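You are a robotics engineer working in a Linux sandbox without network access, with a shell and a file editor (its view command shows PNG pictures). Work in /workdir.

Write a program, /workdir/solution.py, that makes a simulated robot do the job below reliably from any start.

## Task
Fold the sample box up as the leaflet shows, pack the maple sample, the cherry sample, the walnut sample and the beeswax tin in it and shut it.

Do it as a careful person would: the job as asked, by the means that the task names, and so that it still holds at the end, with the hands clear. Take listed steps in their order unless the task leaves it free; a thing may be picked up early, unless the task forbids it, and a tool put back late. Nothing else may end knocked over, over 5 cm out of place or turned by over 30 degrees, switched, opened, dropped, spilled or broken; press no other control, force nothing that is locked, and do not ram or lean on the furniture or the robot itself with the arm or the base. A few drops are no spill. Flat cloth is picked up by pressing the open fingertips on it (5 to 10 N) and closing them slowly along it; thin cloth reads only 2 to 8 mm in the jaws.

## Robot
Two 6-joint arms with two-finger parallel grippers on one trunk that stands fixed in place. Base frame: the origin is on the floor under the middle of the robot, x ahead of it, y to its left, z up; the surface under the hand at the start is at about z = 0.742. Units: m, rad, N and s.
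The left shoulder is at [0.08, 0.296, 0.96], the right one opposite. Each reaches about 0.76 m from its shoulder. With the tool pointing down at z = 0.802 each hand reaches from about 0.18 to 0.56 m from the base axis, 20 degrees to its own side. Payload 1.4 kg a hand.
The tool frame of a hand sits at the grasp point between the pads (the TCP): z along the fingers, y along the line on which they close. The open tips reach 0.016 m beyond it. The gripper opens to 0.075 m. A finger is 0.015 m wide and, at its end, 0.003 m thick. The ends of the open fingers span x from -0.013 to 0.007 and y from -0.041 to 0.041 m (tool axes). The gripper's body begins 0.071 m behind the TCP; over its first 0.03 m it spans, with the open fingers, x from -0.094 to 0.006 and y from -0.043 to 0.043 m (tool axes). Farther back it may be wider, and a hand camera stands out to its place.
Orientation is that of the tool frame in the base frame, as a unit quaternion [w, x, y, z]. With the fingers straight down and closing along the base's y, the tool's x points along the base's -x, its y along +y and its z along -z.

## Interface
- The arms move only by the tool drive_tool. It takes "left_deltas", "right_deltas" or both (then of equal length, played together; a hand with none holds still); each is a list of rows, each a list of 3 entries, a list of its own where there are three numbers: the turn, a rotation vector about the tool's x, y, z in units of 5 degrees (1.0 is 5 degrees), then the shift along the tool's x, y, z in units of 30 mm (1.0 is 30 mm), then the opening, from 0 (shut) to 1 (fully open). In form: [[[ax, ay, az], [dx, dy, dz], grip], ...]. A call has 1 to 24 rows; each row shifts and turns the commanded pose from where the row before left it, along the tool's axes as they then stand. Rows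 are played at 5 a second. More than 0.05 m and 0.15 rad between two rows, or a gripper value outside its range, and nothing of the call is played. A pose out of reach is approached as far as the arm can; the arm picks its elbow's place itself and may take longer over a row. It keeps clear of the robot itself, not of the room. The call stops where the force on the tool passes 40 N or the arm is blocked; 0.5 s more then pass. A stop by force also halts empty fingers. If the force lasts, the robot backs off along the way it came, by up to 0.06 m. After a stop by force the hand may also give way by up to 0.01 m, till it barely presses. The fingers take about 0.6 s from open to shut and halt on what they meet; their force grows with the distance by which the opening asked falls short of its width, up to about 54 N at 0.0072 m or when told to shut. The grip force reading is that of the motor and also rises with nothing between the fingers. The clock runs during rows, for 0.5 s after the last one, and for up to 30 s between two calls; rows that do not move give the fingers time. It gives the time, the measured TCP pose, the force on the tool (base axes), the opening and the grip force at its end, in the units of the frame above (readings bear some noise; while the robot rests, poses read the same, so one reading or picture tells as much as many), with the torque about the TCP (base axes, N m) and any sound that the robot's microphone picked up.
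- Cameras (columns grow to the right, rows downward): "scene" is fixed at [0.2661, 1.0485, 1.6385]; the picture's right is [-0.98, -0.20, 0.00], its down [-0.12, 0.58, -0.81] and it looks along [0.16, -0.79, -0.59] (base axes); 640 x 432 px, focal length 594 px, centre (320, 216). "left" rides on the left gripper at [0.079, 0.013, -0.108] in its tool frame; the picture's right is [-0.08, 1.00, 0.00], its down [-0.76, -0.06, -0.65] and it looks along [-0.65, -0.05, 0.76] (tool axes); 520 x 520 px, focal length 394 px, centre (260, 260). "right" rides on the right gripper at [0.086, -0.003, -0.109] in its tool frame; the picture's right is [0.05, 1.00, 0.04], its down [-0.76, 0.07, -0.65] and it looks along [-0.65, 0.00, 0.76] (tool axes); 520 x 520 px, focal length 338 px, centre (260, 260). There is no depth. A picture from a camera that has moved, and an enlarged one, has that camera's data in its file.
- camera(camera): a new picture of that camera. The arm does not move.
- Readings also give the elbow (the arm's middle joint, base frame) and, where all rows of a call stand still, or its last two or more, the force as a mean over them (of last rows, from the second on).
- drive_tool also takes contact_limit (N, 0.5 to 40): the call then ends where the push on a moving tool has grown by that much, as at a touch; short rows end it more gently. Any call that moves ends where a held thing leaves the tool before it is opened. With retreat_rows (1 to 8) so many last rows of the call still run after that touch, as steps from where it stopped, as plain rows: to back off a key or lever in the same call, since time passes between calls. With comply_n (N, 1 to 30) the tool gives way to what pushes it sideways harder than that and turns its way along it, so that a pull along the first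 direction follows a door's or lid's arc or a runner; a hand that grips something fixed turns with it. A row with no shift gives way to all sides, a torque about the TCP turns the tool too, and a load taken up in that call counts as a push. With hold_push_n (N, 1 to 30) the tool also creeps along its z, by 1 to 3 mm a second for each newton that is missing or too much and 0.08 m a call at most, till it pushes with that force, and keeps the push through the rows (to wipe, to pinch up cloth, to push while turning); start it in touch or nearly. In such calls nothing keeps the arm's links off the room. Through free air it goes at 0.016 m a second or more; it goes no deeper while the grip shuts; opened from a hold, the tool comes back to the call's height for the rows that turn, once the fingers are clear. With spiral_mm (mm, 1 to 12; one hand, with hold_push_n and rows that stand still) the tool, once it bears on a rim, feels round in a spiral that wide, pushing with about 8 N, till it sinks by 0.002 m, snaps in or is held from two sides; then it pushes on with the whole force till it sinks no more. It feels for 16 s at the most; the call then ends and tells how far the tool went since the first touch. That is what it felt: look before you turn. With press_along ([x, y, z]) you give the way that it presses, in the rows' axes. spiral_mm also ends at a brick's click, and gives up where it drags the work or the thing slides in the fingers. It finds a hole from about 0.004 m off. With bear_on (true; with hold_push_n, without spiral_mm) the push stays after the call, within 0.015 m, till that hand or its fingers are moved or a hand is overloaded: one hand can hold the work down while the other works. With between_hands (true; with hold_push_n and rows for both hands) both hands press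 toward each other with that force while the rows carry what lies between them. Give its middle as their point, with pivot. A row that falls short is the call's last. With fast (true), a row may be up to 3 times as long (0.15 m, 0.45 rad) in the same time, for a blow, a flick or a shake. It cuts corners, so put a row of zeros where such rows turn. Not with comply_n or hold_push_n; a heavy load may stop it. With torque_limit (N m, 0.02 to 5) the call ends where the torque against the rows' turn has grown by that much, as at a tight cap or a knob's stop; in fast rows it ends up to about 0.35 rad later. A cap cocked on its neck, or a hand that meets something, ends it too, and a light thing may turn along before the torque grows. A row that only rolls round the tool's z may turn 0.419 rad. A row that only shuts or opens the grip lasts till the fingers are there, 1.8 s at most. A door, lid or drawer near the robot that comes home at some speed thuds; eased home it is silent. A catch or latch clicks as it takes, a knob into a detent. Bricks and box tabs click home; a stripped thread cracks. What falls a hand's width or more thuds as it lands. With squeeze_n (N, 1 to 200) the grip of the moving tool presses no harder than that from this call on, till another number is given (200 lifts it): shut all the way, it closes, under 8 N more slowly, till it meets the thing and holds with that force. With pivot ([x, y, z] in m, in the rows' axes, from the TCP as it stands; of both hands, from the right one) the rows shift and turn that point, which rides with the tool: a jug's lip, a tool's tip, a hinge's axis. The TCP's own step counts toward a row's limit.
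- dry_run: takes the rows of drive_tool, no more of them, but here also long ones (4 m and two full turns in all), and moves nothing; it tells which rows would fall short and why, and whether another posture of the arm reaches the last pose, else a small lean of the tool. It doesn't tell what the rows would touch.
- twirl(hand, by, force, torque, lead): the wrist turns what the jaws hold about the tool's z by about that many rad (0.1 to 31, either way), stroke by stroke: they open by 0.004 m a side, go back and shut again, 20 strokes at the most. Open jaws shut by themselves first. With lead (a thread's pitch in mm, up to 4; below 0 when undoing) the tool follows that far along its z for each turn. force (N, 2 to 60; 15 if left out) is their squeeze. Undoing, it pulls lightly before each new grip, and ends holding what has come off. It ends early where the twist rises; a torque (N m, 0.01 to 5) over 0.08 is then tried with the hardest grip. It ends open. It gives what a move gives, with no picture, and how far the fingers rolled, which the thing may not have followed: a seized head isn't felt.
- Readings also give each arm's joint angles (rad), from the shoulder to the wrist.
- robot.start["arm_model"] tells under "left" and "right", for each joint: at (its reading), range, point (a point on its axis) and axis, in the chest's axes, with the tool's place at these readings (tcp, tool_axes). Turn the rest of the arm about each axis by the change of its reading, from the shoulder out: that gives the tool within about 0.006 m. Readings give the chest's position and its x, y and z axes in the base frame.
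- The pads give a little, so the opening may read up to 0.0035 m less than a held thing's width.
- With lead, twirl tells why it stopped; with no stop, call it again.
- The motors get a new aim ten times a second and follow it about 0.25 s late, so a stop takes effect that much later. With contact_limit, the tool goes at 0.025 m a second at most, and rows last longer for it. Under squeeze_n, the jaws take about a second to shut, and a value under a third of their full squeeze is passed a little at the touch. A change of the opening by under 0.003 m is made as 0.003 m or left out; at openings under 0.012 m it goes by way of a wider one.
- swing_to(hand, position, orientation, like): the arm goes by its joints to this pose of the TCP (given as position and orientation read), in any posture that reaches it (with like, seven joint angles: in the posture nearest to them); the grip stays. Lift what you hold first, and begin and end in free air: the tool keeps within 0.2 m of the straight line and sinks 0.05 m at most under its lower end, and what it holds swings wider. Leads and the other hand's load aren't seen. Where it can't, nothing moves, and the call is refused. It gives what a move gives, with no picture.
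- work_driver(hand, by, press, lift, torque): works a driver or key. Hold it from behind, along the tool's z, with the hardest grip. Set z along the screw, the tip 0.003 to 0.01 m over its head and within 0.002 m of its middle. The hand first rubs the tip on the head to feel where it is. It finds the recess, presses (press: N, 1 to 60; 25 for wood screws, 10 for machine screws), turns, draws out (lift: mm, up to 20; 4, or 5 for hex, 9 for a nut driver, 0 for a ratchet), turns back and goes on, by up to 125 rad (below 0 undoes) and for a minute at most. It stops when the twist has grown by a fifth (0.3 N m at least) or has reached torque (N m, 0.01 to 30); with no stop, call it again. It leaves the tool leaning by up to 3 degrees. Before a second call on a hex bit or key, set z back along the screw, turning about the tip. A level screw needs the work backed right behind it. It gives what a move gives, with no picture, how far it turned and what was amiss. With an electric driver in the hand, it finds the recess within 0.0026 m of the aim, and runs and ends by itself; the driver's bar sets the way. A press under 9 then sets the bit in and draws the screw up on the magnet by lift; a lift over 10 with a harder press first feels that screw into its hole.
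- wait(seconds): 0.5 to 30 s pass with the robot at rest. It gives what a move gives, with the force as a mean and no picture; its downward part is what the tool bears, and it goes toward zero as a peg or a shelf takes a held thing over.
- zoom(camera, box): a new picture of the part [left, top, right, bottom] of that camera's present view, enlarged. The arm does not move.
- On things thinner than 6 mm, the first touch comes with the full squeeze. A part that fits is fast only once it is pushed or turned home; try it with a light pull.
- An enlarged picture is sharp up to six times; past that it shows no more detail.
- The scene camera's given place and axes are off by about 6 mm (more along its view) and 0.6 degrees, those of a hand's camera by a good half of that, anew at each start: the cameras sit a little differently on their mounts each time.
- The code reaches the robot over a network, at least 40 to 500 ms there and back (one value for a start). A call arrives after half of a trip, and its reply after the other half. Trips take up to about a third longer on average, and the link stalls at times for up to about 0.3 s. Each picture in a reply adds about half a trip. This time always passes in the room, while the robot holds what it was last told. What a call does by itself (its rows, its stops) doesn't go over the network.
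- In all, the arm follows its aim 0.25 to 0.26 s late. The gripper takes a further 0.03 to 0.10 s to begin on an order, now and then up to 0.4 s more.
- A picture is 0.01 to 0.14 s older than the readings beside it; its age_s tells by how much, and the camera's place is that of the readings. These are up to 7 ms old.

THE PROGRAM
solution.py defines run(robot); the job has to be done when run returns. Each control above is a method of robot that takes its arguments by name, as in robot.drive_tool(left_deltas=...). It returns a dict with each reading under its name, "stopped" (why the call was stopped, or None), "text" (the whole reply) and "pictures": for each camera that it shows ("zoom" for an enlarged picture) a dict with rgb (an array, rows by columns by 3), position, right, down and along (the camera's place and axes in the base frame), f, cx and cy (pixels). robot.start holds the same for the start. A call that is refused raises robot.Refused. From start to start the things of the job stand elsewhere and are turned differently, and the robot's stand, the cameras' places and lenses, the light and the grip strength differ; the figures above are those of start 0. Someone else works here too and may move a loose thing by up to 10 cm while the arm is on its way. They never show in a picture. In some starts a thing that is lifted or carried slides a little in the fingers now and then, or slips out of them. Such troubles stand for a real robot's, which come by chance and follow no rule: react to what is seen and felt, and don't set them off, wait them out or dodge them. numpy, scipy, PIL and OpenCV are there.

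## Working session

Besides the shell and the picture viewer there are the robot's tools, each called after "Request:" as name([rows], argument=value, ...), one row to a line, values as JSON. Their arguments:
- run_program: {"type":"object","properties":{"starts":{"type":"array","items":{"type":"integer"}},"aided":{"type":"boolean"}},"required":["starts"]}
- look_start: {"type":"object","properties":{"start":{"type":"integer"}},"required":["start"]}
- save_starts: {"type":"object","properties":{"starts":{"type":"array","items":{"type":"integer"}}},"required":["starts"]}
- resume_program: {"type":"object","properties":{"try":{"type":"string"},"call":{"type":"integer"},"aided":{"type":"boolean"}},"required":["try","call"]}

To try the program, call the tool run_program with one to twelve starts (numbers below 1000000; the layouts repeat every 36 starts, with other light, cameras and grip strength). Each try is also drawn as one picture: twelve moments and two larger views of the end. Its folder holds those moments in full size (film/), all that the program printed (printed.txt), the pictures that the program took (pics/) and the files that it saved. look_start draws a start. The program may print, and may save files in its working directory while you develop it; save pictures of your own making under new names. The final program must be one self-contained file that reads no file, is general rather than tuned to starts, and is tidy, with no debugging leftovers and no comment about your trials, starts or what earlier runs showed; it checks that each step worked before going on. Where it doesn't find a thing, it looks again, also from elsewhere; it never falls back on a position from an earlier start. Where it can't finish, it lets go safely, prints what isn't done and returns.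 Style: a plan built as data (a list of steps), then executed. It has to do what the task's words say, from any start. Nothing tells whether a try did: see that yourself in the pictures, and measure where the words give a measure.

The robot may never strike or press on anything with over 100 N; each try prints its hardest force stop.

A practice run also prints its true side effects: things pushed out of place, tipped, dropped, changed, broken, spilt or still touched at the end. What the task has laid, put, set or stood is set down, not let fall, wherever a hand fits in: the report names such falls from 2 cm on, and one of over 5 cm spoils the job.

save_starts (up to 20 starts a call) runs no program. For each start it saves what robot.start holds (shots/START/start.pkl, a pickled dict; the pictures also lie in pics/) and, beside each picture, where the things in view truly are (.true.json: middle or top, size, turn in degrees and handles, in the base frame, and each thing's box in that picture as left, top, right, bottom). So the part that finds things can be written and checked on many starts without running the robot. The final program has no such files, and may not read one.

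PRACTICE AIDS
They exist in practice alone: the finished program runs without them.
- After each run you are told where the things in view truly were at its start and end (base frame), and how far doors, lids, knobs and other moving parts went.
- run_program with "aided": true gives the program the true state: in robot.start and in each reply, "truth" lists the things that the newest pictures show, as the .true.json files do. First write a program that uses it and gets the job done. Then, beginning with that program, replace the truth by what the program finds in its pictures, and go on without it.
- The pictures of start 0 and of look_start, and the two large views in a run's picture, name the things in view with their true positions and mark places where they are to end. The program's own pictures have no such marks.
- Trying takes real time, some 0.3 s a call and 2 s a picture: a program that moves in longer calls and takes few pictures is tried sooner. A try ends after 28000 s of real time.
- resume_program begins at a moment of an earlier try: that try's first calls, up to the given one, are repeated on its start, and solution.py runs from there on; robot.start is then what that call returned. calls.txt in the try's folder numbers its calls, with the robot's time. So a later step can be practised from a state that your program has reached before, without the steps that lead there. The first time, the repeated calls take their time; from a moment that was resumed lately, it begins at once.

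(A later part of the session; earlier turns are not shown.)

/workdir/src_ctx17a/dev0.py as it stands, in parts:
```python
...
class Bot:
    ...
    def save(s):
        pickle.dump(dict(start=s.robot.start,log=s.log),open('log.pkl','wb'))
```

Request:
run_program(starts=[57,58,65,36], aided=true)

```text
start 57: the program ran to its end; ended at 1567 s after 755 calls; force stops 0; side effects: none; picture: runs/126_start57/film.png
truly, at the start (base frame, m): sample box middle [0.48, 0.195, 0.746], turned -175.0 degrees; maple sample middle [0.559, 0.418, 0.754], turned -20.0 degrees; sample box inside top [0.48, 0.194, 0.747], turned -175.0 degrees; cherry sample middle [0.301, 0.494, 0.754], turned -129.0 degrees; walnut sample middle [0.452, 0.469, 0.754], turned -36.0 degrees; beeswax tin middle [0.574, -0.281, 0.754], turned -168.0 degrees; sample box right back ear middle [0.369, 0.077, 0.746], turned to 0.0 degrees (shut 90.0, open 0.0); sample box right lid wing middle [0.389, -0.027, 0.746], turned to 0.0 degrees (shut 90.0, open 0.0); sample box right side middle [0.359, 0.184, 0.746], turned to 0.0 degrees (shut 90.0, open 0.0); sample box back wall middle [0.49, 0.088, 0.746], turned to -0.0 degrees (shut 90.0, open 0.0); sample box lid middle [0.5, -0.013, 0.746], turned to 0.0 degrees (shut 90.0, open 0.0); sample box right front ear middle [0.349, 0.291, 0.746], turned to -0.0 degrees (shut 90.0, open 0.0); sample box lid flap middle [0.509, -0.11, 0.746], turned to 0.0 degrees (shut 90.0, open 0.0); sample box front wall middle [0.47, 0.302, 0.746], turned to -0.0 degrees (shut 90.0, open 0.0); sample box wall top middle [0.467, 0.331, 0.746], turned to -0.0 degrees (shut 90.0, open 0.0); sample box left lid wing middle [0.611, -0.006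, 0.746], turned to 0.0 degrees (shut 90.0, open 0.0)
truly, at the end (base frame, m): sample box middle [0.389, -0.003, 0.746], turned -180.0 degrees; sample box lid middle [0.389, -0.01, 0.797], turned to 92.6 degrees (shut 90.0, open 0.0); sample box right lid wing middle [0.298, -0.007, 0.777], turned to 91.2 degrees (shut 90.0, open 0.0); sample box right back ear middle [0.322, -0.082, 0.772], turned to 89.6 degrees (shut 90.0, open 0.0); sample box right side middle [0.293, -0.004, 0.772], turned to 89.3 degrees (shut 90.0, open 0.0); sample box back wall middle [0.39, -0.086, 0.772], turned to 87.5 degrees (shut 90.0, open 0.0); sample box wall top middle [0.389, 0.075, 0.797], turned to 83.6 degrees (shut 90.0, open 0.0); sample box right front ear middle [0.321, 0.075, 0.772], turned to 89.6 degrees (shut 90.0, open 0.0); sample box lid flap middle [0.389, 0.068, 0.776], turned to 85.9 degrees (shut 90.0, open 0.0); sample box inner wall middle [0.389, 0.072, 0.773], turned to 96.8 degrees (shut 90.0, open 0.0); sample box front wall middle [0.389, 0.079, 0.772], turned to 89.5 degrees (shut 90.0, open 0.0); sample box left lid wing middle [0.482, -0.006, 0.777], turned to 89.5 degrees (shut 90.0, open 0.0); sample box left side middle [0.485, -0.002, 0.772], turned to 91.3 degrees (shut 90.0, open 0.0)
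truly, parts that move: sample box right back ear turns from 90 (shut) to 0 (open) degrees: 0 at the start, -44.9 to 168.6 on the way, 89.6 at the end; sample box right lid wing turns from 90 (shut) to 0 (open) degrees: 0 at the start, -0.1 to 172 on the way, 91.2 at the end; sample box right side turns from 90 (shut) to 0 (open) degrees: 0 at the start, 0 to 151 on the way, 89.3 at the end; sample box back wall turns from 90 (shut) to 0 (open) degrees: -0 at the start, -8.5 to 90.5 on the way, 87.5 at the end; sample box lid turns from 90 (shut) to 0 (open) degrees: 0 at the start, -2.2 to 92.6 on the way, 92.6 at the end; sample box right front ear turns from 90 (shut) to 0 (open) degrees: -0 at the start, -39.2 to 169.1 on the way, 89.6 at the end; sample box lid flap turns from 90 (shut) to 0 (open) degrees: 0 at the start, 0 to 101.2 on the way, 85.9 at the end; sample box front wall turns from 90 (shut) to 0 (open) degrees: -0 at the start, -0.1 to 90.7 on the way, 89.5 at the end
V['troubles']>=DEV['most']: raise Abort
                                     ^^^^^^^^^^^
sol.Abort

start 58: the program ran to its end; ended at 1522 s after 773 calls; force stops 0; side effects: none; picture: runs/126_start58/film.png
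truly, at the start (base frame, m): sample box middle [0.416, -0.013, 0.746], turned 171.0 degrees; maple sample middle [0.688, 0.142, 0.753], turned -80.0 degrees; sample box inside top [0.416, -0.015, 0.748], turned 171.0 degrees; cherry sample middle [0.434, 0.31, 0.753], turned 58.0 degrees; walnut sample middle [0.451, 0.216, 0.753], turned 180.0 degrees; beeswax tin middle [0.439, -0.433, 0.755], turned -97.0 degrees; sample box right back ear middle [0.279, -0.1, 0.746], turned to 0.0 degrees (shut 90.0, open 0.0); sample box right front ear middle [0.312, 0.112, 0.746], turned to -0.0 degrees (shut 90.0, open 0.0); sample box back wall middle [0.4, -0.119, 0.746], turned to -0.0 degrees (shut 90.0, open 0.0); sample box inner wall middle [0.441, 0.15, 0.746], turned to -0.0 degrees (shut 90.0, open 0.0); sample box wall top middle [0.437, 0.122, 0.746], turned to -0.0 degrees (shut 90.0, open 0.0); sample box right lid wing middle [0.273, -0.206, 0.746], turned to 0.0 degrees (shut 90.0, open 0.0); sample box right side middle [0.295, 0.006, 0.746], turned to 0.0 degrees (shut 90.0, open 0.0); sample box front wall middle [0.432, 0.093, 0.746], turned to -0.0 degrees (shut 90.0, open 0.0); sample box lid middle [0.384, -0.22, 0.746], turned to 0.0 degrees (shut 90.0, open 0.0); sample box left back ear middle [0.52, -0.137, 0.746], turned to 0.0 degrees (shut 90.0, open 0.0)
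truly, at the end (base frame, m): sample box middle [0.389, -0.011, 0.746], turned -178.0 degrees; sample box right back ear middle [0.323, -0.092, 0.772], turned to 89.5 degrees (shut 90.0, open 0.0); sample box back wall middle [0.391, -0.094, 0.772], turned to 87.7 degrees (shut 90.0, open 0.0); sample box wall top middle [0.386, 0.067, 0.798], turned to 84.7 degrees (shut 90.0, open 0.0); sample box right lid wing middle [0.298, -0.019, 0.774], turned to 92.7 degrees (shut 90.0, open 0.0); sample box right side middle [0.292, -0.014, 0.772], turned to 89.7 degrees (shut 90.0, open 0.0); sample box front wall middle [0.386, 0.071, 0.772], turned to 89.5 degrees (shut 90.0, open 0.0); sample box inner wall middle [0.386, 0.064, 0.773], turned to 94.4 degrees (shut 90.0, open 0.0); sample box lid flap middle [0.387, 0.059, 0.769], turned to 85.0 degrees (shut 90.0, open 0.0); sample box lid middle [0.389, -0.018, 0.794], turned to 94.8 degrees (shut 90.0, open 0.0)
truly, parts that move: sample box right back ear turns from 90 (shut) to 0 (open) degrees: 0 at the start, -45.4 to 168.9 on the way, 89.5 at the end; sample box right front ear turns from 90 (shut) to 0 (open) degrees: -0 at the start, -38 to 172 on the way, 89.6 at the end; sample box back wall turns from 90 (shut) to 0 (open) degrees: -0 at the start, -13.5 to 90.5 on the way, 87.7 at the end; sample box inner wall turns from 90 (shut) to 0 (open) degrees: -0 at the start, -0 to 110.3 on the way, 94.4 at the end; sample box wall top turns from 90 (shut) to 0 (open) degrees: -0 at the start, -0 to 96.8 on the way, 84.7 at the end; sample box right lid wing turns from 90 (shut) to 0 (open) degrees: 0 at the start, 0 to 172 on the way, 92.7 at the end; sample box right side turns from 90 (shut) to 0 (open)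 degrees: 0 at the start, 0 to 151.1 on the way, 89.7 at the end; sample box front wall turns from 90 (shut) to 0 (open) degrees: -0 at the start, -1.5 to 90.6 on the way, 89.5 at the end
lid=94.8 lf=85 rbe=89.5 rfe=89.6 rlw=92.7 rs=89.7 wt=84.7 box [0.389, -0.011, 0.746] -178.0 tilt 0

start 65: the program ran to its end; ended at 1422 s after 743 calls; force stops 0; side effects: none; picture: runs/126_start65/film.png
truly, at the start (base frame, m): sample box middle [0.495, -0.093, 0.736], turned -13.0 degrees; maple sample middle [0.571, 0.311, 0.744], turned -71.0 degrees; sample box inside top [0.496, -0.091, 0.738], turned -13.0 degrees; cherry sample middle [0.433, 0.415, 0.744], turned 123.0 degrees; walnut sample middle [0.366, 0.303, 0.744], turned -88.0 degrees; beeswax tin middle [0.556, -0.432, 0.744], turned 58.0 degrees; sample box inner wall middle [0.458, -0.253, 0.736], turned to -0.0 degrees (shut 90.0, open 0.0); sample box wall top middle [0.464, -0.225, 0.736], turned to -0.0 degrees (shut 90.0, open 0.0); sample box front wall middle [0.471, -0.197, 0.736], turned to -0.0 degrees (shut 90.0, open 0.0); sample box left front ear middle [0.352, -0.17, 0.736], turned to -0.0 degrees (shut 90.0, open 0.0); sample box right front ear middle [0.59, -0.225, 0.736], turned to -0.0 degrees (shut 90.0, open 0.0)
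truly, at the end (base frame, m): sample box middle [0.44, -0.012, 0.736], turned 4.0 degrees; maple sample middle [0.412, -0.062, 0.747], turned 4.0 degrees; sample box inside top [0.44, -0.011, 0.738], turned 4.0 degrees; cherry sample middle [0.411, -0.021, 0.747], turned -177.0 degrees; walnut sample middle [0.433, 0.036, 0.747], turned 3.0 degrees; beeswax tin middle [0.495, -0.031, 0.747], turned 61.0 degrees; sample box left front ear middle [0.378, -0.095, 0.762], turned to 89.6 degrees (shut 90.0, open 0.0); sample box left back ear middle [0.367, 0.062, 0.762], turned to 89.5 degrees (shut 90.0, open 0.0); sample box wall top middle [0.445, -0.091, 0.788], turned to 83.5 degrees (shut 90.0, open 0.0); sample box front wall middle [0.445, -0.094, 0.762], turned to 89.5 degrees (shut 90.0, open 0.0); sample box back wall middle [0.435, 0.07, 0.762], turned to 87.7 degrees (shut 90.0, open 0.0); sample box inner wall middle [0.445, -0.087, 0.763], turned to 95.6 degrees (shut 90.0, open 0.0); sample box left side middle [0.344, -0.019, 0.762], turned to 89.7 degrees (shut 90.0, open 0.0); sample box lid flap middle [0.445, -0.082, 0.759], turned to 85.0 degrees (shut 90.0, open 0.0); sample box left lid wing middle [0.35, -0.014, 0.764], turned to 94.5 degrees (shut 90.0, open 0.0)
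truly, parts that move: sample box inner wall turns from 90 (shut) to 0 (open) degrees: -0 at the start, -0 to 109.2 on the way, 95.6 at the end; sample box wall top turns from 90 (shut) to 0 (open) degrees: -0 at the start, -0 to 98.3 on the way, 83.5 at the end; sample box front wall turns from 90 (shut) to 0 (open) degrees: -0 at the start, -0.1 to 90.6 on the way, 89.5 at the end; sample box left front ear turns from 90 (shut) to 0 (open) degrees: -0 at the start, -63.1 to 169.3 on the way, 89.6 at the end; sample box right front ear turns from 90 (shut) to 0 (open) degrees: -0 at the start, -27.7 to 166.8 on the way, 89.6 at the end; sample box left side turns from 90 (shut) to 0 (open) degrees: 0 at the start, 0 to 157.5 on the way, 89.7 at the end; sample box left lid wing turns from 90 (shut) to 0 (open) degrees: 0 at the start, 0 to 172 on the way, 94.5 at the end; sample box left back ear turns from 90 (shut) to 0 (open) degrees: 0 at the start, -63.1 to 172 on the way, 89.5 at the end
89.5 iw=95.6 lbe=89.5 lfe=89.6 llw=94.5 ls=89.7 lf=85 wt=83.5 box [0.44, -0.012, 0.736] 4.0 tilt 0

start 36: the program ran to its end; ended at 1490 s after 676 calls; force stops 0; side effects: sample box lid is still touched; picture: runs/126_start36/film.png
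truly, at the start (base frame, m): sample box middle [0.548, -0.035, 0.744], turned 151.0 degrees; maple sample middle [0.414, 0.133, 0.752], turned -87.0 degrees; sample box inside top [0.547, -0.036, 0.745], turned 151.0 degrees; cherry sample middle [0.438, 0.342, 0.752], turned -145.0 degrees; walnut sample middle [0.603, 0.371, 0.752], turned 125.0 degrees; beeswax tin middle [0.511, -0.494, 0.752], turned -151.0 degrees; sample box lid flap middle [0.397, -0.302, 0.744], turned to 0.0 degrees (shut 90.0, open 0.0); maple panel middle [0.562, 0.794, 0.817], turned -56.0 degrees; sample box lid middle [0.445, -0.217, 0.744], turned to 0.0 degrees (shut 90.0, open 0.0); sample box right lid wing middle [0.346, -0.165, 0.744], turned to 0.0 degrees (shut 90.0, open 0.0); sample box left lid wing middle [0.541, -0.275, 0.744], turned to 0.0 degrees (shut 90.0, open 0.0)
truly, at the end (base frame, m): sample box middle [0.437, -0.004, 0.753], turned 179.0 degrees; maple sample middle [0.449, 0.505, 0.752], turned 0.0 degrees; sample box inside top [0.437, -0.005, 0.754], turned 179.0 degrees; cherry sample middle [0.449, 0.431, 0.752], turned 179.0 degrees; walnut sample middle [0.591, 0.271, 0.752], turned -180.0 degrees; beeswax tin middle [0.359, -0.427, 0.752], turned 28.0 degrees; sample box back wall middle [0.436, -0.11, 0.744], turned to 6.4 degrees (shut 90.0, open 0.0); sample box lid middle [0.435, -0.212, 0.744], turned to 0.0 degrees (shut 90.0, open 0.0); sample box left lid wing middle [0.523, -0.217, 0.763], turned to 102.9 degrees (shut 90.0, open 0.0); sample box right back ear middle [0.368, -0.083, 0.77], turned to 91.8 degrees (shut 90.0, open 0.0); sample box left back ear middle [0.504, -0.085, 0.769], turned to 90.5 degrees (shut 90.0, open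 0.0); sample box right lid wing middle [0.344, -0.215, 0.764], turned to 93.4 degrees (shut 90.0, open 0.0); sample box lid flap middle [0.434, -0.308, 0.752], turned to 20.8 degrees (shut 90.0, open 0.0); sample box right side middle [0.34, -0.005, 0.779], turned to 88.8 degrees (shut 90.0, open 0.0); sample box left side middle [0.533, -0.007, 0.779], turned to 91.4 degrees (shut 90.0, open 0.0); sample box inner wall middle [0.438, 0.068, 0.788], turned to 98.1 degrees (shut 90.0, open 0.0)
truly, parts that move: sample box lid flap turns from 90 (shut) to 0 (open) degrees: 0 at the start, 0 to 45.8 on the way, 20.8 at the end; sample box lid turns from 90 (shut) to 0 (open) degrees: 0 at the start, -2.7 to 16 on the way, 0 at the end; sample box right lid wing turns from 90 (shut) to 0 (open) degrees: 0 at the start, -0.1 to 172 on the way, 93.4 at the end; sample box left lid wing turns from 90 (shut) to 0 (open) degrees: 0 at the start, 0 to 172 on the way, 102.9 at the end; sample box right back ear turns from 90 (shut) to 0 (open) degrees: 0 at the start, -75.3 to 169.9 on the way, 91.8 at the end; sample box back wall turns from 90 (shut) to 0 (open) degrees: -0 at the start, -9.6 to 39.4 on the way, 6.4 at the end; sample box right side turns from 90 (shut) to 0 (open) degrees: 0 at the start, 0 to 160.2 on the way, 88.8 at the end; sample box right front ear turns from 90 (shut) to 0 (open) degrees: -0 at the start, -72.2 to 168 on the way, 89.6 at the end
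V['troubles']>=DEV['most']: raise Abort
                                     ^^^^^^^^^^^
sol.Abort
```

```bash
cd /workdir; ./outs 'Trouble|TROUBLE|GAVE|ALL DONE|Error|Abort' | cut -c1-260
```

```text
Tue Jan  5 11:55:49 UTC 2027
== /workdir/runs/126_start36
Trouble at the step 'fold in the wings and the flap': the box isn't seen where it should be.
   TROUBLE at call 597 fold>watch bw=3.5 iw=98.2 lbe=90.5 llw=103 ls=91.4 lf=21.1 rbe=91.8 rlw=93.4 rs=88.8 box [0.437, -0.005, 0.749] -180.0 tilt 4
Trouble at the step 'fold in the wings and the flap': the box isn't seen where it should be.
   TROUBLE at call 616 fold>recheck>watch bw=4.4 iw=98.2 lbe=90.5 llw=102.9 ls=91.4 lf=21 rbe=91.8 rlw=93.4 rs=88.8 box [0.437, -0.005, 0.75] -180.0 tilt 4
Trouble at the step 'fold in the wings and the flap': the box isn't seen where it should be.
   TROUBLE at call 635 fold>recheck>watch bw=5.4 iw=98.2 lbe=90.5 llw=102.9 ls=91.4 lf=20.9 rbe=91.8 rlw=93.4 rs=88.8 box [0.437, -0.005, 0.752] 180.0 tilt 5
Trouble at the step 'fold in the wings and the flap': the box isn't seen where it should be.
   TROUBLE at call 654 fold>recheck>watch bw=6 iw=98.2 lbe=90.5 llw=102.9 ls=91.4 lf=20.9 rbe=91.8 rlw=93.4 rs=88.8 box [0.437, -0.004, 0.753] 180.0 tilt 6
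Trouble at the step 'fold in the wings and the flap': the box isn't seen where it should be.
   TROUBLE at call 673 fold>recheck>watch bw=6.4 iw=98.2 lbe=90.5 llw=102.9 ls=91.4 lf=20.8 rbe=91.8 rlw=93.4 rs=88.8 box [0.437, -0.004, 0.753] 179.0 tilt 6
    if not job.carry_out(words,moves[skip:]): print('GAVE UP'); return
    if DEV['troubles']>=DEV['most']: raise Abort
sol.Abort
== /workdir/runs/126_start57
Trouble at the step 'fold up the back wall': the right hand can't reach its way.
   TROUBLE at call 468 raise_back>move fw=90.1 iw=96.5 lfe=89.7 llw=17 ls=91.3 lid=15.7 lf=21.3 rlw=18.9 rs=89 wt=84 box [0.397, -0.011, 0.747] 179.0 tilt 1
Trouble at the step 'fold in the wings and the flap': the box isn't seen where it should be.
   TROUBLE at call 556 fold>watch bw=3.6 iw=96.2 lbe=88.9 llw=99.8 ls=91.3 lf=20 rbe=91.5 rlw=91.2 rs=89 box [0.391, -0.008, 0.751] 180.0 tilt 4
Trouble at the step 'shut the lid': the box isn't seen where it should be.
   TROUBLE at call 716 tuck_flap>inspect>watch fw=89.5 iw=96.8 lfe=89.6 lid=88.7 lf=89.1 rbe=89.4 rfe=89.6 rlw=91.2 rs=88.9 wt=83.6 box [0.389, -0.003, 0.746] -180.0 tilt 0
Trouble at the step 'shut the lid': the box isn't seen where it should be.
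   TROUBLE at call 736 press_lid>inspect>watch fw=89.5 iw=96.8 lfe=89.6 lid=92.6 lf=85.9 rbe=89.6 rfe=89.6 rlw=91.2 rs=89.3 wt=83.6 box [0.389, -0.003, 0.746] -180.0 tilt 0
Trouble at the step 'shut the lid': the box isn't seen where it should be.
   TROUBLE at call 752 find_box>inspect>watch bw=87.5 iw=96.8 lbe=89.5 lid=92.6 lf=85.9 rbe=89.6 rfe=89.6 rlw=91.2 rs=89.3 wt=83.6 box [0.389, -0.003, 0.746] -180.0 tilt 0
    if not job.carry_out(words,moves[skip:]): print('GAVE UP'); return
    if DEV['troubles']>=DEV['most']: raise Abort
sol.Abort
== /workdir/runs/126_start58
Trouble at the step 'turn in the front ears': the near front ear doesn't stay in.
   TROUBLE at call 356 nip lbe=-40.9 ls=88.8 rbe=-14.4 rfe=101.1 rs=86.5 wt=16.1 box [0.391, 0.079, 0.746] -179.0 tilt 0
Trouble at the step 'turn in the front ears': the box isn't seen where it should be.
   TROUBLE at call 395 nip>watch lbe=-40.9 ls=88.8 rbe=-14.4 rfe=102.8 rs=86.4 wt=16.1 box [0.391, 0.079, 0.746] -179.0 tilt 0
ALL DONE bw=87.7 fw=89.5 iw=94.4 lid=94.8 lf=85 rbe=89.5 rfe=89.6 rlw=92.7 rs=89.7 wt=84.7 box [0.389, -0.011, 0.746] -178.0 tilt 0
== /workdir/runs/126_start65
ALL DONE bw=87.7 fw=89.5 iw=95.6 lbe=89.5 lfe=89.6 llw=94.5 ls=89.7 lf=85 wt=83.5 box [0.44, -0.012, 0.736] 4.0 tilt 0
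```

```bash
cd /workdir && cat src/carton.py; cat tools/watch.py tools/retrack.py
```

```text
# ---------------------------------------------------------------- the box

def both_halves(*corners):
    return [(-u, v) for u, v in corners[::-1]] + list(corners)


# The blank in mm; u across, v toward the lid. Name: (parent, point on the crease, way out from it, outline).
MIDDLE_PANELS = {
    "base": (None, (0, 0), (0, 1), both_halves((96.5, -81.5), (96.5, 81.5))),
    "front wall": ("base", (0, -81.5), (0, -1), both_halves((98, -132.5), (98, -81.5))),
    "wall top": ("front wall", (0, -132.5), (0, -1), both_halves((93.5, -139.5), (93.5, -132.5))),
    "inner wall": ("wall top", (0, -139.5), (0, -1), both_halves((91, -187.3), (93.5, -139.5))),
    "back wall": ("base", (0, 81.5), (0, 1), both_halves((96.7, 81.5), (96.7, 132.5))),
    "lid": ("back wall", (0, 132.5), (0, 1), both_halves((92, 132.5), (92, 285.5))),
    "flap": ("lid", (0, 285.5), (0, 1), both_halves((87.5, 285.5), (76, 328)))}
PAIRED_PANELS = {
    "side": ("base", (96.5, 0), (1, 0), [(96.5, -78), (147.5, -78), (147.5, 78), (96.5, 78)]),
    "front ear": ("side", (96.5, -78), (0, -1), [(99.5, -78), (99.5, -137), (135.5, -137), (145.5, -117), (145.5, -78)]),
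    "back ear": ("side", (96.5, 78), (0, 1), [(99.5, 78), (99.5, 137), (135.5, 137), (145.5, 117), (145.5, 78)]),
    "wing": ("lid", (92, 209), (1, 0),
             [(92, 138.5), (103, 142), (115, 151.5), (126, 167), (135, 186), (135, 262), (92, 278.7)])}


class Panel:
    """A stiff piece of the blank, in the flat blank's frame."""

    def __init__(self, parent, crease, out, outline, mirror=1):
        self.parent = parent
        self.crease, self.out = vec(mirror * crease[0], crease[1], 0) / 1000, vec(mirror * out[0], out[1], 0)
        self.axis = np.cross(self.out, EZ)
        self.corners = np.array([(mirror * u, v, 0) for u, v in outline]) / 1000
        self.length = np.max((self.corners - self.crease) @ self.out)
        normals, levels, marks, ways, self.beside = [EZ, -EZ], [CARD / 2] * 2, [], [], []
        for a, b in zip(self.corners, np.roll(self.corners, -1, axis=0)):
            normal = unit(np.cross(b - a, EZ))
            normals.append(normal * np.sign(normal @ (a - self.corners.mean(axis=0))))
            levels.append(normals[-1] @ a)
            self.beside.append((a + b) / 2 + 0.0003 * normals[-1])
            count = int(np.linalg.norm(b - a) / 0.0065)
            for share in (np.arange(count) + 0.5) / count:
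                marks += [a + (b - a) * share + face * CARD / 2 * EZ for face in (1, -1)]
                ways += [unit(b - a)] * 2
        self.normals, self.levels, self.marks, self.ways = map(np.array, (normals, levels, marks, ways))


class Carton:
    """The box: where its base lies and how far each crease is bent, in degrees."""

    def __init__(self, place):
        self.place = place
        self.near = 1 if place[0, 0] < 0 else -1
        self.panels = {name: Panel(*shape) for name, shape in MIDDLE_PANELS.items()}
        for word, mirror in (("near", self.near), ("far", -self.near)):
            for name, (parent, *shape) in PAIRED_PANELS.items():
                self.panels[f"{word} {name}"] = Panel(f"{word} side" if parent == "side" else parent, *shape, mirror)
        for panel in self.panels.values():
            joined = [any(np.all(other.normals @ point < other.levels) for other in self.panels.values()) for point in panel.beside]
            panel.kinds = 1 + np.array([True, True, *joined])
        self.angles = dict.fromkeys(self.panels, 0.0)
        self.locked = set()

    def way(self, nearer, lidward, up):
        return self.place[:3, :3] @ vec(self.near * nearer, lidward, up)

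    def at(self, nearer, lidward, up):
        """A point given in mm from the middle of the base."""
        return self.place[:3, 3] + self.way(nearer, lidward, up) / 1000

    def measure(self, point):
        """The reverse of at."""
        return apply(inverse(self.place), point) * (1000 * self.near, 1000, 1000)

    def frames(self, changes=None):
        angles, frames = {**self.angles, **(changes or {})}, {None: self.place}
        for name, panel in self.panels.items():
            frames[name] = frames[panel.parent] @ about(panel.crease, turn(panel.axis, angles[name]))
        return frames

    def carried_by(self, *names):
        names = list(names)
        for other, panel in self.panels.items():
            if panel.parent in names:
                names.append(other)
        return names

    def solids(self):
        frames = self.frames()
        return [apply(frames[name], panel.corners) for name, panel in self.panels.items()]

    def corners(self):
        return np.vstack(self.solids())

    def blocks(self, changes=None, but=()):
        frames = self.frames(changes)
        return [Block(frames[name], panel.corners.min(axis=0) - CARD / 2 * EZ, panel.corners.max(axis=0) + CARD / 2 * EZ)
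                for name, panel in self.panels.items() if name not in but]

    def trace(self, frames, eye, rays):
        """For each ray, the depth at which it meets the card, and what it meets: 2 a face or crease, 1 a cut edge, 0 nothing."""
        depth, kind = np.full(len(rays), 9.0), np.zeros(len(rays), int)
        for name, panel in self.panels.items():
            slope = rays @ frames[name][:3, :3] @ panel.normals.T + 1e-12
            reach = (panel.levels - panel.normals @ apply(inverse(frames[name]), eye)) / slope
            entries = np.where(slope < 0, reach, -9.0)
            entry = entries.max(axis=1)
            hit = (entry > 0) & (entry < np.where(slope > 0, reach, 9.0).min(axis=1)) & (entry < depth)
            depth[hit], kind[hit] = entry[hit], panel.kinds[entries[hit].argmax(axis=1)]
        return depth, kind

    def edges(self, view, frames, names):
        """The visible marks on these panels' edges: panel, point, pixel, ways along and across, brighter side."""
        owners = np.concatenate([[name] * len(self.panels[name].marks) for name in names])
        points = np.vstack([apply(frames[name], self.panels[name].marks) for name in names])
        ways = np.vstack([self.panels[name].ways @ frames[name][:3, :3].T for name in names])
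        pixels, depth = view.pixels(points), apply(inverse(view.place), points)[:, 2]
        along = view.pixels(points + 0.001 * ways) - pixels
        keep = view.shows(pixels) & (depth > 0.03) & (np.linalg.norm(along, axis=1) * depth > 3e-4 * view.f)
        owners, points, pixels, depth, along = (part[keep] for part in (owners, points, pixels, depth, along))
        across = along[:, ::-1] * (1, -1) / np.linalg.norm(along, axis=1, keepdims=True)
        (depth_a, kind_a), (depth_b, kind_b) = (
            self.trace(frames, view.place[:3, 3], view.rays(pixels + side * across)) for side in (-0.7, 0.7))
        keep = (np.minimum(depth_a, depth_b) > depth - 0.004) & ((kind_a != kind_b) | (np.abs(depth_a - depth_b) > 0.012))
        return [part[keep] for part in (owners, points, pixels, along, across, np.sign(kind_a - kind_b))]

    def contrast(self, view, edges, offsets):
        """How much each mark looks like its edge at these offsets (pixels) across it."""
        _, _, pixels, along, across, sign = edges
        steps = np.concatenate([offsets - 1, offsets + 1])
        line = pixels[:, None] + across[:, None] * steps[:, None]
        before, after = np.split(sum(sample(view.brown, line + along[:, None] * run) for run in range(-3, 4)) / 7, 2, axis=1)
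        change = (before - after) / (before + after + 20)
        return np.where(sign[:, None] == 0, np.abs(change), change * sign[:, None])

    def search(self, views, name, spans):
        """Sets a crease, and those in doubt beyond it, to the angles that the pictures bear out best. Gives the score."""
        beyond = [other for other in self.carried_by(name)[1:] if other in spans]
        following = [other for other in beyond if not any(other in self.carried_by(between)[1:] for between in beyond)]
        panels = [panel for panel in self.carried_by(name) if panel not in self.carried_by(*beyond)]
        candidates = np.arange(spans[name][0], spans[name][1] + 1, 1.0 if "lid" in panels else 1.5)
        scores, outcomes, guesses = -0.002 * np.abs(candidates - self.angles[name]), [], self.angles
        for k, angle in enumerate(candidates):
            for view in views:
                edges = self.edges(view, self.frames({name: angle}), panels)
                if len(edges[0]):
                    contrast = self.contrast(view, edges, np.arange(-2.0, 2.1)).max(axis=1)
                    scores[k] += np.sum(np.clip(contrast, 0, 0.11) - 0.065)
        scores = np.convolve(np.pad(scores, 1, "edge"), [0.5, 1, 0.5], "valid")
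        for _ in range(4 if following else 1):
            best = np.argmax(scores)
            self.angles = {**guesses, name: float(candidates[best])}
            outcomes.append((scores[best] + sum(self.search(views, other, spans) for other in following), self.angles))
            scores[np.abs(candidates - candidates[best]) < 7] = -np.inf
        score, self.angles = max(outcomes, key=lambda outcome: outcome[0])
        return score

    def shift(self, views, names, reach):
        """Moves the model over the table to where the pictures' card-coloured parts are."""
        frames, middle = self.frames(), self.at(0, 40, 0)
        step = max(0.003, reach / 15)
        steps = step * np.arange(-round(reach / step), round(reach / step) + 1)
        angles = 333 * steps
        moves = np.array([(x, y, 0) for x in steps for y in steps])
        scores = -0.1 * np.abs(angles)[:, None] - 40 * np.linalg.norm(moves, axis=1)
        for view in views:
            _, points, pixels, _, across, _ = self.edges(view, frames, names)
            inward = across * 2 * step * view.f / apply(inverse(view.place), points)[:, 2:]
            ahead, behind = (self.trace(frames, view.place[:3, 3], view.rays(pixels + k * inward))[1] > 0 for k in (1, -1))
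            inward, points = (inward * np.where(ahead, 1, -1)[:, None])[ahead != behind], points[ahead != behind]
            card = np.clip(view.warmth, -0.04, 0.14)
            for k, angle in enumerate(angles if len(points) else ()):
                pixels = view.pixels(apply(about(middle, turn(EZ, angle)), points) + moves[:, None])
                fit = sum(sample(card, pixels + run * inward) - sample(card, pixels - run * inward) for run in (0.4, 1))
                scores[k] += np.sum(np.where(view.shows(pixels), fit, 0.2), axis=1)
        k, move = np.unravel_index(scores.argmax(), scores.shape)
        self.place = pose(None, moves[move]) @ about(middle, turn(EZ, angles[k])) @ self.place

    def track(self, views, unsure, reach):
        """Finds the box again; unsure gives the span of angles in which to look for the creases that were worked."""
        sure = [name for name in self.panels if name not in self.carried_by(*unsure)]
        self.shift(views, sure, reach)
        if reach > 0.05:
            self.shift(views, sure, 0.021)
        self.refine(views, sure, (), (0.008, 0.005, 0.003, 0.002))
        for name in unsure:
            if self.panels[name].parent in sure:
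                self.search(views, name, unsure)
        tally = self.refine(views, list(self.panels), unsure, (0.004, 0.003))
        astray = [name for name, (fitting, sought) in tally.items() if name not in (*unsure, *self.locked)
                  and abs(self.angles[name]) > 5 and fitting < 0.4 * sought - 4]
        for name in astray:
            self.search(views, name, {name: (self.angles[name] - 24, self.angles[name] + 24)})
        return self.refine(views, list(self.panels), (*unsure, *astray), (0.002, 0.0015))

    def refine(self, views, names, unsure, searches):
        """Fits place and angles to the edges. Tells for each panel how many marks fit and how many were looked for."""
        creases = list(self.panels)[1:]
        loose = [4 if name in unsure else 0.001 if name in self.locked or abs(self.angles[name]) < 0.01 else 0.8 for name in creases]
        spread = np.concatenate([[0.01, 0.01, 0.05], np.radians(loose)] + [
            np.repeat((0.004, 0.003) if view.camera == "scene" else (0.001, 0.005), 3) for view in views])
        total = np.zeros(len(spread))
        for search in searches:
            frames, rows, gaps, tally = self.frames(), [np.diag(1 / spread)], [-total / spread], {}
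            for k, view in enumerate(views):
                edges = owners, points, pixels, _, across, _ = self.edges(view, frames, names)
                if not len(owners):
                    continue
                scale = view.f / apply(inverse(view.place), points)[:, 2]
                window = np.maximum(search * scale, 2.0)
                offsets = np.arange(-np.ceil(window.max()), np.ceil(window.max()) + 0.1, 0.25)
                contrast = self.contrast(view, edges, offsets) * np.maximum(1 - 0.5 * (offsets / window[:, None]) ** 4, 0)
                gap, noise = offsets[contrast.argmax(axis=1)], np.maximum(0.0006 * scale, 0.7)
                weight = np.clip(contrast.max(axis=1) / 0.06 - 0.5, 0, 1) / (1 + (2 * gap / window) ** 2) / noise
                motions = [EX + 0 * points, EY + 0 * points, np.cross(EZ, points - self.place[:3, 3])]
                for name in creases:
                    panel, T = self.panels[name], frames[name]
                    motions.append(np.cross(T[:3, :3] @ panel.axis, points - apply(T, panel.crease))
                                   * np.isin(owners, self.carried_by(name))[:, None])
                for other in range(len(views)):
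                    motions += [-(other == k) * (axis + 0 * points) for axis in np.eye(3)]
                    motions += [-(other == k) * np.cross(axis, points - view.place[:3, 3]) for axis in np.eye(3)]
                slopes = np.sum((view.pixels(points + 1e-5 * np.array(motions)) - pixels) * across, axis=2).T * 1e5
                rows.append(slopes * weight[:, None])
                gaps.append(gap * weight)
                fits = (contrast.max(axis=1) > 0.05) & (np.abs(gap) < 1.7 * noise)
                for name in self.panels:
                    tally[name] = tally.get(name, 0) + vec(fits[owners == name].sum(), np.sum(owners == name))
            step = np.linalg.lstsq(np.vstack(rows), np.concatenate(gaps), rcond=None)[0]
            total += step
            self.place = pose(rot(EZ * step[2]) @ self.place[:3, :3], self.place[:3, 3] + (*step[:2], 0))
            for name, change in zip(creases, step[3:]):
                self.angles[name] += np.degrees(change)
            for view, change in zip(views, step[3 + len(creases):].reshape(-1, 6)):
                view.place = pose(rot(change[3:]) @ view.place[:3, :3], view.place[:3, 3] + change[:3])
        return {name: tally.get(name, vec(0, 0)) for name in self.panels}
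# python3 tools/watch.py RUN N[,N..] : overlay of the tracked model on the pictures of a watch
exec(open('/workdir/tools/lib.py').read())
def watches(r):
    L=load_log(r); out=[]
    for i,e in enumerate(L):
        if e['kind']=='watch':
            pics=[p for p in L[:i] if p['kind']=='pic'][-len(e['places']):]
            out.append((e,pics))
    return out
def views_of(e,pics,before=True):
    vs=[]
    for p,pl,h in zip(pics,e['before'][1] if before else e['places'],e['hidden']):
        v=View(p['pic'],p['cam'],pl.copy()); v.hidden=np.unpackbits(h)[:v.hidden.size].reshape(v.hidden.shape); vs.append(v)
    return vs
if _name=='__main__' and len(sys.argv)>2 and sys.argv[0].endswith('watch.py'):
    ims=[]
    for e,pics in watches(sys.argv[1]):
        if str(e['n']) in sys.argv[2].split(','):
            ims+=[overlay(e['after'],v,620/v.size[0],str(e['n'])) for v in views_of(e,pics,False)]
    montage(ims,2)
# re-runs the tracker on logged watches: python3 tools/retrack.py RUN[:first-last] ...
exec(open('/workdir/tools/watch.py').read())
for r in sys.argv[1:]:
    r,_,span=r.partition(':'); lo,hi=map(int,span.split('-')) if span else (0,9999)
    out=[]
    for e,pics in watches(r):
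        if not lo<=e['n']<=hi: continue
        old=e['before'][0]; c=Carton(old.place); c.angles=dict(old.angles); c.locked=getattr(old,'locked',set())
        if c.locked: c.angles.update({'wall top':81,'inner wall':98.5})
        vs=views_of(e,pics); tally=c.track(vs,e['unsure'],e['reach']); T=e['truth']; b=T.get('sample box')
        bad=['%s=%.0f(%.0f)'%(n,a,T[tname(c,n)]['now']) for n,a in c.angles.items() if 'now' in T.get(tname(c,n),{}) and abs(T[tname(c,n)]['now']-a)>4]
        out.append('%d:%s %d%% %s'%(e['n'],((c.place[:2,3]-b['centre'][:2])*1000).round().astype(int) if b else '',100*np.divide(*sum(tally.values())),' '.join(bad)))
    print(r,'| '.join(out))
```

```bash
cd /workdir && ./seg 126_36 14.1 15.6 190 | grep -v "^ *~" | head -70
```

```text
MOVE 14.1 raise_back call 497
 work cost 8 room 1.00 at (-0 338 2) lean 52 z (-26 -74) q (-31 54 79 62 41 -28) q3>79 
 hold cost 2 room 1.00 at (0 -78 28) lean 10 z (-17 1) q (30 43 76 53 94 32) q3>76 apart 42 total 10 
 [500] watch wt=84(79.8)[21/30] iw=96(99.2)[41/55] fs=88(91.5)[54/56] fit 326/411 moved [-0. -1.] -0.1 err [-0. 3. -1.] tilt 0
 [504] watch wt=84(80.5)[15/31] iw=96(99.9)[14/19] fs=88(91.5)[35/43] fit 260/347 moved [-2. 1.] 0.0 err [-2. 0. -1.] tilt 0
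 r aim [ -0. 32.5 203.6] is [ -0. 31.8 205.7] F [-0.7 1.6 -0.1] push [-0.5 -1.2 -1. ] g0.0
 [508] lid: fw=89.9 iw=99.9 lfe=89.6 llw=17.5 ls=91.5 lid=16 lf=22.6 rlw=19.6 rs=88.8 wt=80.6 tilt 0
 [509] lid: fw=89.9 iw=99.9 lfe=89.6 ls=91.5 lid=16 lf=22.6 rfe=89.6 rlw=19.6 rs=88.8 wt=80.6 tilt 0
 left cost 18 room 1.00 at (68 -28 199) lean 20 z (-25 24) q (41 22 82 56 88 1) q3>82 
 [516] watch wt=84(80.4)[13/30] iw=96(98.7)[31/55] bw=41(39.4)[32/35] lid=2(3.1)[9/18] nbe=96(91.9)[16/45] fs=88(91.5)[66/93] fit 517/749 moved [2. 4.] 0.3 err [-0. 4. -1.] tilt 0
 DONE (66 s) bw=39.4 fw=89.5 iw=98.7 lfe=89.6 ls=91.5 lid=3.1 rbe=91.9 rlw=19.6 rs=88.8 wt=80.4 tilt 0
STEP 15 fold in the wings and the flap
MOVE 15.0 haul back call 516
 station miss [-3.2 -6.7] [-0.3]
MOVE 15.1 lay_back call 516
 work cost 0 room 1.00 at (-0 142 57) lean 0 z (0 0) q (25 47 68 64 90 6) q3>68 
 hold cost 6 room 1.00 at (30 -78 28) lean 10 z (-17 1) q (31 37 87 49 94 34) q3>87 apart 38 total 6 
 [519] watch wt=84(80.4)[23/32] iw=96(98.7)[41/56] nbe=98(91.9)[16/27] fs=88(91.5)[48/57] fit 342/457 moved [-0. -2.] -0.2 err [-0. 2. -1.] tilt 0
 [523] watch wt=84(81.0)[28/33] iw=96(99.5)[14/18] fit 312/389 moved [-0. -2.] -0.1 err [-0. 0. -1.] tilt 0
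 r aim [ -0. 165. 1.5] is [ 0.6 166.1 1.5] F [ 2. 0.6 11.6] push [ 0.1 -0.2 -12. ] g0.0
 [525] lid: fw=89.6 iw=99.5 lbe=90.5 lfe=89.6 rbe=91.8 rfe=89.6 rs=88.8 wt=81 tilt 0
 left cost 18 room 1.00 at (67 -17 178) lean 20 z (-25 24) q (42 24 84 52 88 1) q3>84 
 [531] watch wt=84(80.9)[20/29] bw=3(2.3)[23/24] lid=0(None)[6/8] fs=88(91.5)[86/94] fit 517/691 moved [-1. 3.] 0.2 err [-1. 1. -1.] tilt 0
 DONE (41 s) bw=2.3 fw=89.5 iw=98.2 lbe=90.5 lfe=89.6 ls=91.5 rbe=91.8 rlw=19.6 rs=88.8 wt=80.9 tilt 0
MOVE 15.2 fold lid near wing call 531
 work cost 34 room 1.00 at (108 252 -1) lean 30 z (-0 -50) q (-3 9 130 43 60 -91) q3>118 
 hold cost 48 room 1.00 at (31 158 4) lean 30 z (-30 40) q (49 57 66 27 87 44) q3>63 apart 36 total 82 
 [535] watch fs=88(91.5)[30/51] fit 329/479 moved [-0. -0.] -0.0 err [-1. 1. -1.] tilt 0
 [539] watch fs=88(91.4)[40/59] fwing=14(17.4)[28/33] fit 293/474 moved [ 0. -4.] 0.1 err [-1. -2. -5.] tilt 3
 60 r aim [115.7 252. 25. ] is [120.9 251.8 25. ] F [ 5.3 0.7 -1.6] push [-4.6 0.1 0. ] g44.8
 [551] peak: bw=2.5 iw=98.2 lbe=90.5 llw=17.4 ls=91.4 lf=21.1 rbe=91.8 rlw=172 rs=88.8 tilt 3
 [554] watch bw=-1(2.5)[15/16] nwing=98(99.2)[89/98] fs=88(91.4)[46/63] fwing=14(17.4)[29/33] fit 276/521 moved [-0. 3.] 0.2 err [-0. 0. -5.] tilt 3
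 [554] watch bw=-1(2.5)[15/16] nwing=98(99.2)[90/98] fs=88(91.4)[47/63] fwing=14(17.4)[29/33] fit 280/520 moved [-0. 4.] 0.2 err [-0. 1. -5.] tilt 3
 [558] watch bw=-1(2.5)[15/15] nwing=92(93.4)[65/93] fs=88(91.4)[42/59] fit 302/503 moved [ 0. -0.] -0.1 err [-0. 0. -5.] tilt 3
 [558] watch bw=-1(2.5)[15/15] nwing=92(93.4)[65/94] fs=88(91.4)[42/59] fit 302/504 moved [-0. -0.] -0.1 err [-1. 0. -5.] tilt 3
 DONE (64 s) bw=2.5 iw=98.2 lbe=90.5 llw=17.4 ls=91.4 lf=21.1 rbe=91.8 rlw=93.4 rs=88.8 tilt 3
MOVE 15.3 fold lid far wing call 558
 work cost 19 room 1.00 at (-109 252 -1) lean 10 z (-0 -17) q (-4 58 53 70 81 88) q3>53 
 hold cost 50 room 1.00 at (30 154 4) lean 30 z (-46 20) q (53 54 73 26 103 89) q3>71 apart 31 total 73 
 [563] watch fs=88(91.4)[24/48] fit 339/499 moved [-1. 1.] 0.0 err [-2. 1. -1.] tilt 0
 [567] watch fs=88(91.4)[27/48] fit 247/397 moved [ 1. -3.] -0.2 err [-1. -1. -6.] tilt 4
 60 r aim [-115. 252. 23.4] is [-120.8 249.4 22.5] F [-6.5 0.2 -1.9] push [4.8 0.9 1.3] g43.2
 [578] peak: bw=3.5 iw=98.2 lbe=90.5 llw=172 ls=91.4 lf=21.1 rbe=91.8 rlw=93.4 rs=88.8 tilt 4
 [581] watch fs=88(91.4)[31/48] fwing=99(100.1)[60/89] fit 248/420 moved [0. 0.] -0.2 err [-1. -1. -6.] tilt 4
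 [581] watch fs=88(91.4)[31/48] fwing=98(100.1)[58/89] fit 246/421 moved [0. 0.] -0.3 err [-1. -1. -6.] tilt 4
 [587] watch fs=88(91.4)[31/48] fwing=85(90.3)[41/74] fit 234/410 moved [ 3. -1.] -0.1 err [ 2. -2. -6.] tilt 4
 [587] watch fs=88(91.4)[31/48] fwing=85(90.3)[41/74] fit 235/409 moved [ 3. -1.] -0.1 err [ 2. -2. -6.] tilt 4
 [594] peak: bw=3.5 iw=98.2 lbe=90.5 llw=172 ls=91.4 lf=21.1 rbe=91.8 rlw=93.4 rs=88.8 tilt 4
 [597] watch flap=17(21.1)[18/24] fs=88(91.4)[34/48] fbe=94(90.5)[15/28] fwing=87(103.0)[21/74] fit 207/412 moved [3. 1.] -0.1 err [ 5. -1. -6.] tilt 4
 [597] watch flap=17(21.1)[19/25] fs=88(91.4)[35/48] fbe=94(90.5)[16/28] fwing=90(103.0)[20/74] fit 210/412 moved [5. 1.] -0.1 err [ 6. -1. -6.] tilt 4
 [597] watch flap=17(21.1)[18/24] fs=88(91.4)[34/48] fbe=94(90.5)[13/28] fwing=87(103.0)[21/74] fit 206/411 moved [3. 1.] -0.1 err [ 5. -1. -6.] tilt 4
 [597] watch flap=17(21.1)[18/24] fs=88(91.4)[34/48] fbe=94(90.5)[14/28] fwing=87(103.0)[21/74] fit 207/411 moved [3. 1.] -0.1 err [ 5. -1. -6.] tilt 4
 [597] watch flap=17(21.1)[18/24] fs=88(91.4)[34/48] fbe=94(90.5)[15/28] fwing=87(103.0)[21/74] fit 207/412 moved [3. 1.] -0.1 err [ 5. -1. -6.] tilt 4
 [597] watch flap=17(21.1)[19/25] fs=88(91.4)[35/48] fbe=94(90.5)[16/28] fwing=90(103.0)[20/74] fit 210/412 moved [5. 1.] -0.1 err [ 6. -1. -6.] tilt 4
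Trouble at the step 'fold in the wings and the flap': the box isn't seen where it should be.
 TROUBLE at call 597 fold>watch bw=3.5 iw=98.2 lbe=90.5 llw=103 ls=91.4 lf=21.1 rbe=91.8 rlw=93.4 rs=88.8 tilt 4
 left cost 26 room 1.00 at (67 -17 174) lean 20 z (-25 24) q (42 25 84 51 88 1) q3>84 
 [609] watch wt=84(80.9)[15/29] fs=88(91.4)[86/97] fwing=101(None)[39/53] fit 501/710 moved [-2. 5.] 0.3 err [-0. 3. -1.] tilt 0
MOVE 15.4 haul back call 609
 station miss [-2.2 -7.8] [-0.2]
MOVE 15.5 lay_back call 609
MOVE 15.6 fold lid near wing call 609
```

```bash
cd /workdir && ./seg 126_57 21.1 21.9 190 | grep -E "watch|Trouble|MOVE|pressed" | head -40; ./seg 126_58 21.1 21.9 190 | grep -E "watch"; ./seg 126_65 21.1 21.9 190 | grep -E "watch"; timeout 100 python3 tools/watch.py 126_start57 716; python3 -c "
from PIL import Image
im=Image.open('/tmp/m.png'); im.crop((0,0,im.width,620)).save('/tmp/m.png')"
```

```text
MOVE 21.1 tuck_flap call 688
 [695] watch nwing=76(91.2)[12/24] fs=88(91.3)[124/139] fit 575/755 moved [ 4. -1.] 0.1 err [6. 1. 2.] tilt 0
 [716] watch bw=90(None)[16/71] lid=84(88.7)[25/39] flap=73(89.1)[49/55] nwing=77(91.2)[23/41] fit 264/393 moved [10. 12.] 0.7 err [18. 9. 2.] tilt 0
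 [716] watch bw=95(None)[50/64] lid=80(88.7)[31/37] flap=80(89.1)[49/54] nwing=76(91.2)[17/41] fit 258/408 moved [ 3. 15.] 0.9 err [11. 12. 2.] tilt 0
 [716] watch bw=90(None)[16/71] lid=84(88.7)[25/39] flap=73(89.1)[50/55] nwing=77(91.2)[23/41] fit 262/393 moved [10. 12.] 0.8 err [18. 9. 2.] tilt 0
 [716] watch bw=95(None)[51/64] lid=80(88.7)[31/37] flap=78(89.1)[49/54] nwing=76(91.2)[17/40] fit 254/393 moved [ 3. 13.] 0.8 err [11. 10. 2.] tilt 0
 [716] watch bw=90(None)[16/71] lid=84(88.7)[24/39] flap=73(89.1)[50/55] nwing=77(91.2)[23/41] fit 262/393 moved [10. 12.] 0.7 err [18. 9. 2.] tilt 0
 [716] watch bw=91(None)[49/68] lid=86(88.7)[22/35] flap=76(89.1)[23/25] nwing=78(91.2)[26/40] fit 310/417 moved [ 7. 12.] 0.9 err [15. 9. 2.] tilt 0
Trouble at the step 'shut the lid': the box isn't seen where it should be.
 TROUBLE at call 716 tuck_flap>inspect>watch fw=89.5 iw=96.8 lfe=89.6 lid=88.7 lf=89.1 rbe=89.4 rfe=89.6 rlw=91.2 rs=88.9 wt=83.6 tilt 0
 [728] watch bw=87(87.2)[30/74] lid=88(88.7)[29/35] flap=100(89.1)[26/35] nwing=76(91.2)[29/36] fit 316/432 moved [-0. 10.] 0.7 err [8. 7. 2.] tilt 0
MOVE 21.2 haul back call 728
MOVE 21.3 tuck_flap call 728
MOVE 21.4 press_lid call 728
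 [731] watch flap=96(89.1)[3/6] nwing=82(91.2)[14/32] fs=88(91.3)[40/47] fit 309/373 moved [-3. -5.] 0.0 err [5. 2. 2.] tilt 0
 pressed l aim [ -0. -50. 52.] is [ 0.2 -52.2 51.4] F [ 0.3 -0.1 2.1] push [ 0.1 0.1 -1.7] g0.0
 [736] watch bw=93(None)[16/62] lid=88(92.6)[17/20] flap=74(85.9)[23/25] nwing=78(91.2)[25/37] fit 349/455 moved [9. 6.] 0.0 err [14. 8. 2.] tilt 0
 [736] watch bw=100(None)[37/54] lid=77(92.6)[20/34] flap=82(85.9)[50/61] nbe=116(89.6)[1/5] nwing=77(91.2)[30/42] fit 298/413 moved [11. 10.] -0.1 err [15. 12. 2.] tilt 0
 [736] watch bw=93(None)[16/61] lid=88(92.6)[17/20] flap=75(85.9)[23/24] nwing=79(91.2)[25/35] fit 347/453 moved [9. 6.] -0.0 err [14. 8. 2.] tilt 0
 [736] watch bw=100(None)[37/54] lid=77(92.6)[20/34] flap=82(85.9)[50/61] nbe=108(89.6)[1/5] nwing=77(91.2)[30/42] fit 297/412 moved [11. 10.] -0.1 err [15. 12. 2.] tilt 0
 [736] watch bw=93(None)[16/62] lid=87(92.6)[17/20] flap=74(85.9)[23/25] nwing=78(91.2)[25/37] fit 349/455 moved [9. 5.] 0.0 err [14. 7. 2.] tilt 0
 [736] watch bw=94(None)[46/58] lid=87(92.6)[17/19] flap=74(85.9)[23/26] nwing=79(91.2)[24/35] fit 356/443 moved [10. 5.] 0.2 err [15. 7. 2.] tilt 0
Trouble at the step 'shut the lid': the box isn't seen where it should be.
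 TROUBLE at call 736 press_lid>inspect>watch fw=89.5 iw=96.8 lfe=89.6 lid=92.6 lf=85.9 rbe=89.6 rfe=89.6 rlw=91.2 rs=89.3 wt=83.6 tilt 0
 [748] watch bw=81(None)[23/68] lid=96(92.6)[29/35] flap=99(85.9)[44/47] nwing=77(91.2)[28/42] fit 414/508 moved [11. -2.] 0.3 err [16. -0. 2.] tilt 0
 [748] watch bw=85(None)[28/70] lid=92(92.6)[28/32] flap=66(85.9)[25/28] nwing=77(91.2)[29/39] fit 318/438 moved [13. 3.] 0.3 err [18. 5. 2.] tilt 0
 [748] watch bw=91(None)[23/71] lid=83(92.6)[30/39] flap=75(85.9)[52/55] nwing=94(91.2)[3/16] fit 244/373 moved [-3. 10.] 0.3 err [ 1. 12. 2.] tilt 0
 [748] watch bw=97(None)[44/59] lid=79(92.6)[23/37] flap=79(85.9)[50/53] nbe=114(89.6)[0/3] nwing=94(91.2)[2/10] fit 228/351 moved [-1. 11.] 0.4 err [ 3. 13. 2.] tilt 0
 [752] watch bw=81(87.5)[35/83] lid=93(92.6)[29/44] flap=97(85.9)[29/29] nwing=79(91.2)[23/37] fit 301/418 moved [10. 4.] 0.2 err [15. 6. 2.] tilt 0
 [752] watch bw=100(87.5)[63/76] lid=76(92.6)[29/33] flap=63(85.9)[22/23] nbe=112(89.6)[0/8] nwing=78(91.2)[27/36] fbe=110(89.5)[2/12] fit 276/363 moved [7. 5.] 0.0 err [12. 7. 2.] tilt 0
 [752] watch bw=81(87.5)[35/83] lid=93(92.6)[29/44] flap=98(85.9)[28/28] nwing=78(91.2)[25/38] fit 302/417 moved [10. 5.] 0.2 err [15. 7. 2.] tilt 0
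 [752] watch bw=100(87.5)[63/77] lid=76(92.6)[28/32] flap=63(85.9)[22/23] nbe=115(89.6)[0/7] nwing=79(91.2)[25/37] fbe=110(89.5)[2/12] fit 270/365 moved [8. 5.] 0.1 err [13. 7. 2.] tilt 0
Trouble at the step 'shut the lid': the box isn't seen where it should be.
 TROUBLE at call 752 find_box>inspect>watch bw=87.5 iw=96.8 lbe=89.5 lid=92.6 lf=85.9 rbe=89.6 rfe=89.6 rlw=91.2 rs=89.3 wt=83.6 tilt 0
 return self.watch(hand, reach=reach)[0]
 File "solution.py", line 1507, in watch
 return self.watch(hand, reach=reach)[0]
 File "solution.py", line 1507, in watch
 [738] watch flap=39(42.1)[73/121] fit 593/748 moved [ 1. -1.] 0.1 err [ 5. -5. 2.] tilt 0
 [759] watch bw=89(None)[53/53] lid=88(94.8)[50/62] flap=68(85.0)[39/47] fit 295/376 moved [0. 6.] 1.6 err [10. 1. 2.] tilt 0
 [762] watch lid=89(94.8)[32/32] flap=65(85.0)[41/45] fit 286/301 moved [-4. -2.] 0.2 err [ 6. -1. 2.] tilt 0
 [767] watch bw=90(None)[43/51] lid=87(94.8)[56/60] flap=71(85.0)[39/46] fit 284/374 moved [1. 1.] -1.0 err [ 7. -0. 2.] tilt 0
 [710] watch fit 553/766 moved [4. 2.] -0.1 err [ 6. 10. 4.] tilt 0
 [729] watch bw=85(None)[65/71] lid=92(94.8)[38/46] flap=67(85.0)[24/29] nbe=95(89.5)[1/5] nwing=109(94.5)[15/23] fit 386/500 moved [ -2. -10.] 3.6 err [5. 8. 4.] tilt 0
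 [732] watch flap=67(85.0)[25/28] nwing=108(94.5)[30/32] fit 355/435 moved [1. 1.] -0.2 err [6. 9. 4.] tilt 0
 [737] watch bw=86(None)[60/66] lid=92(94.8)[42/47] flap=69(85.0)[23/29] nbe=95(89.5)[1/5] nwing=84(94.5)[6/24] fit 397/503 moved [-1. -2.] 0.2 err [6. 6. 4.] tilt 0
```

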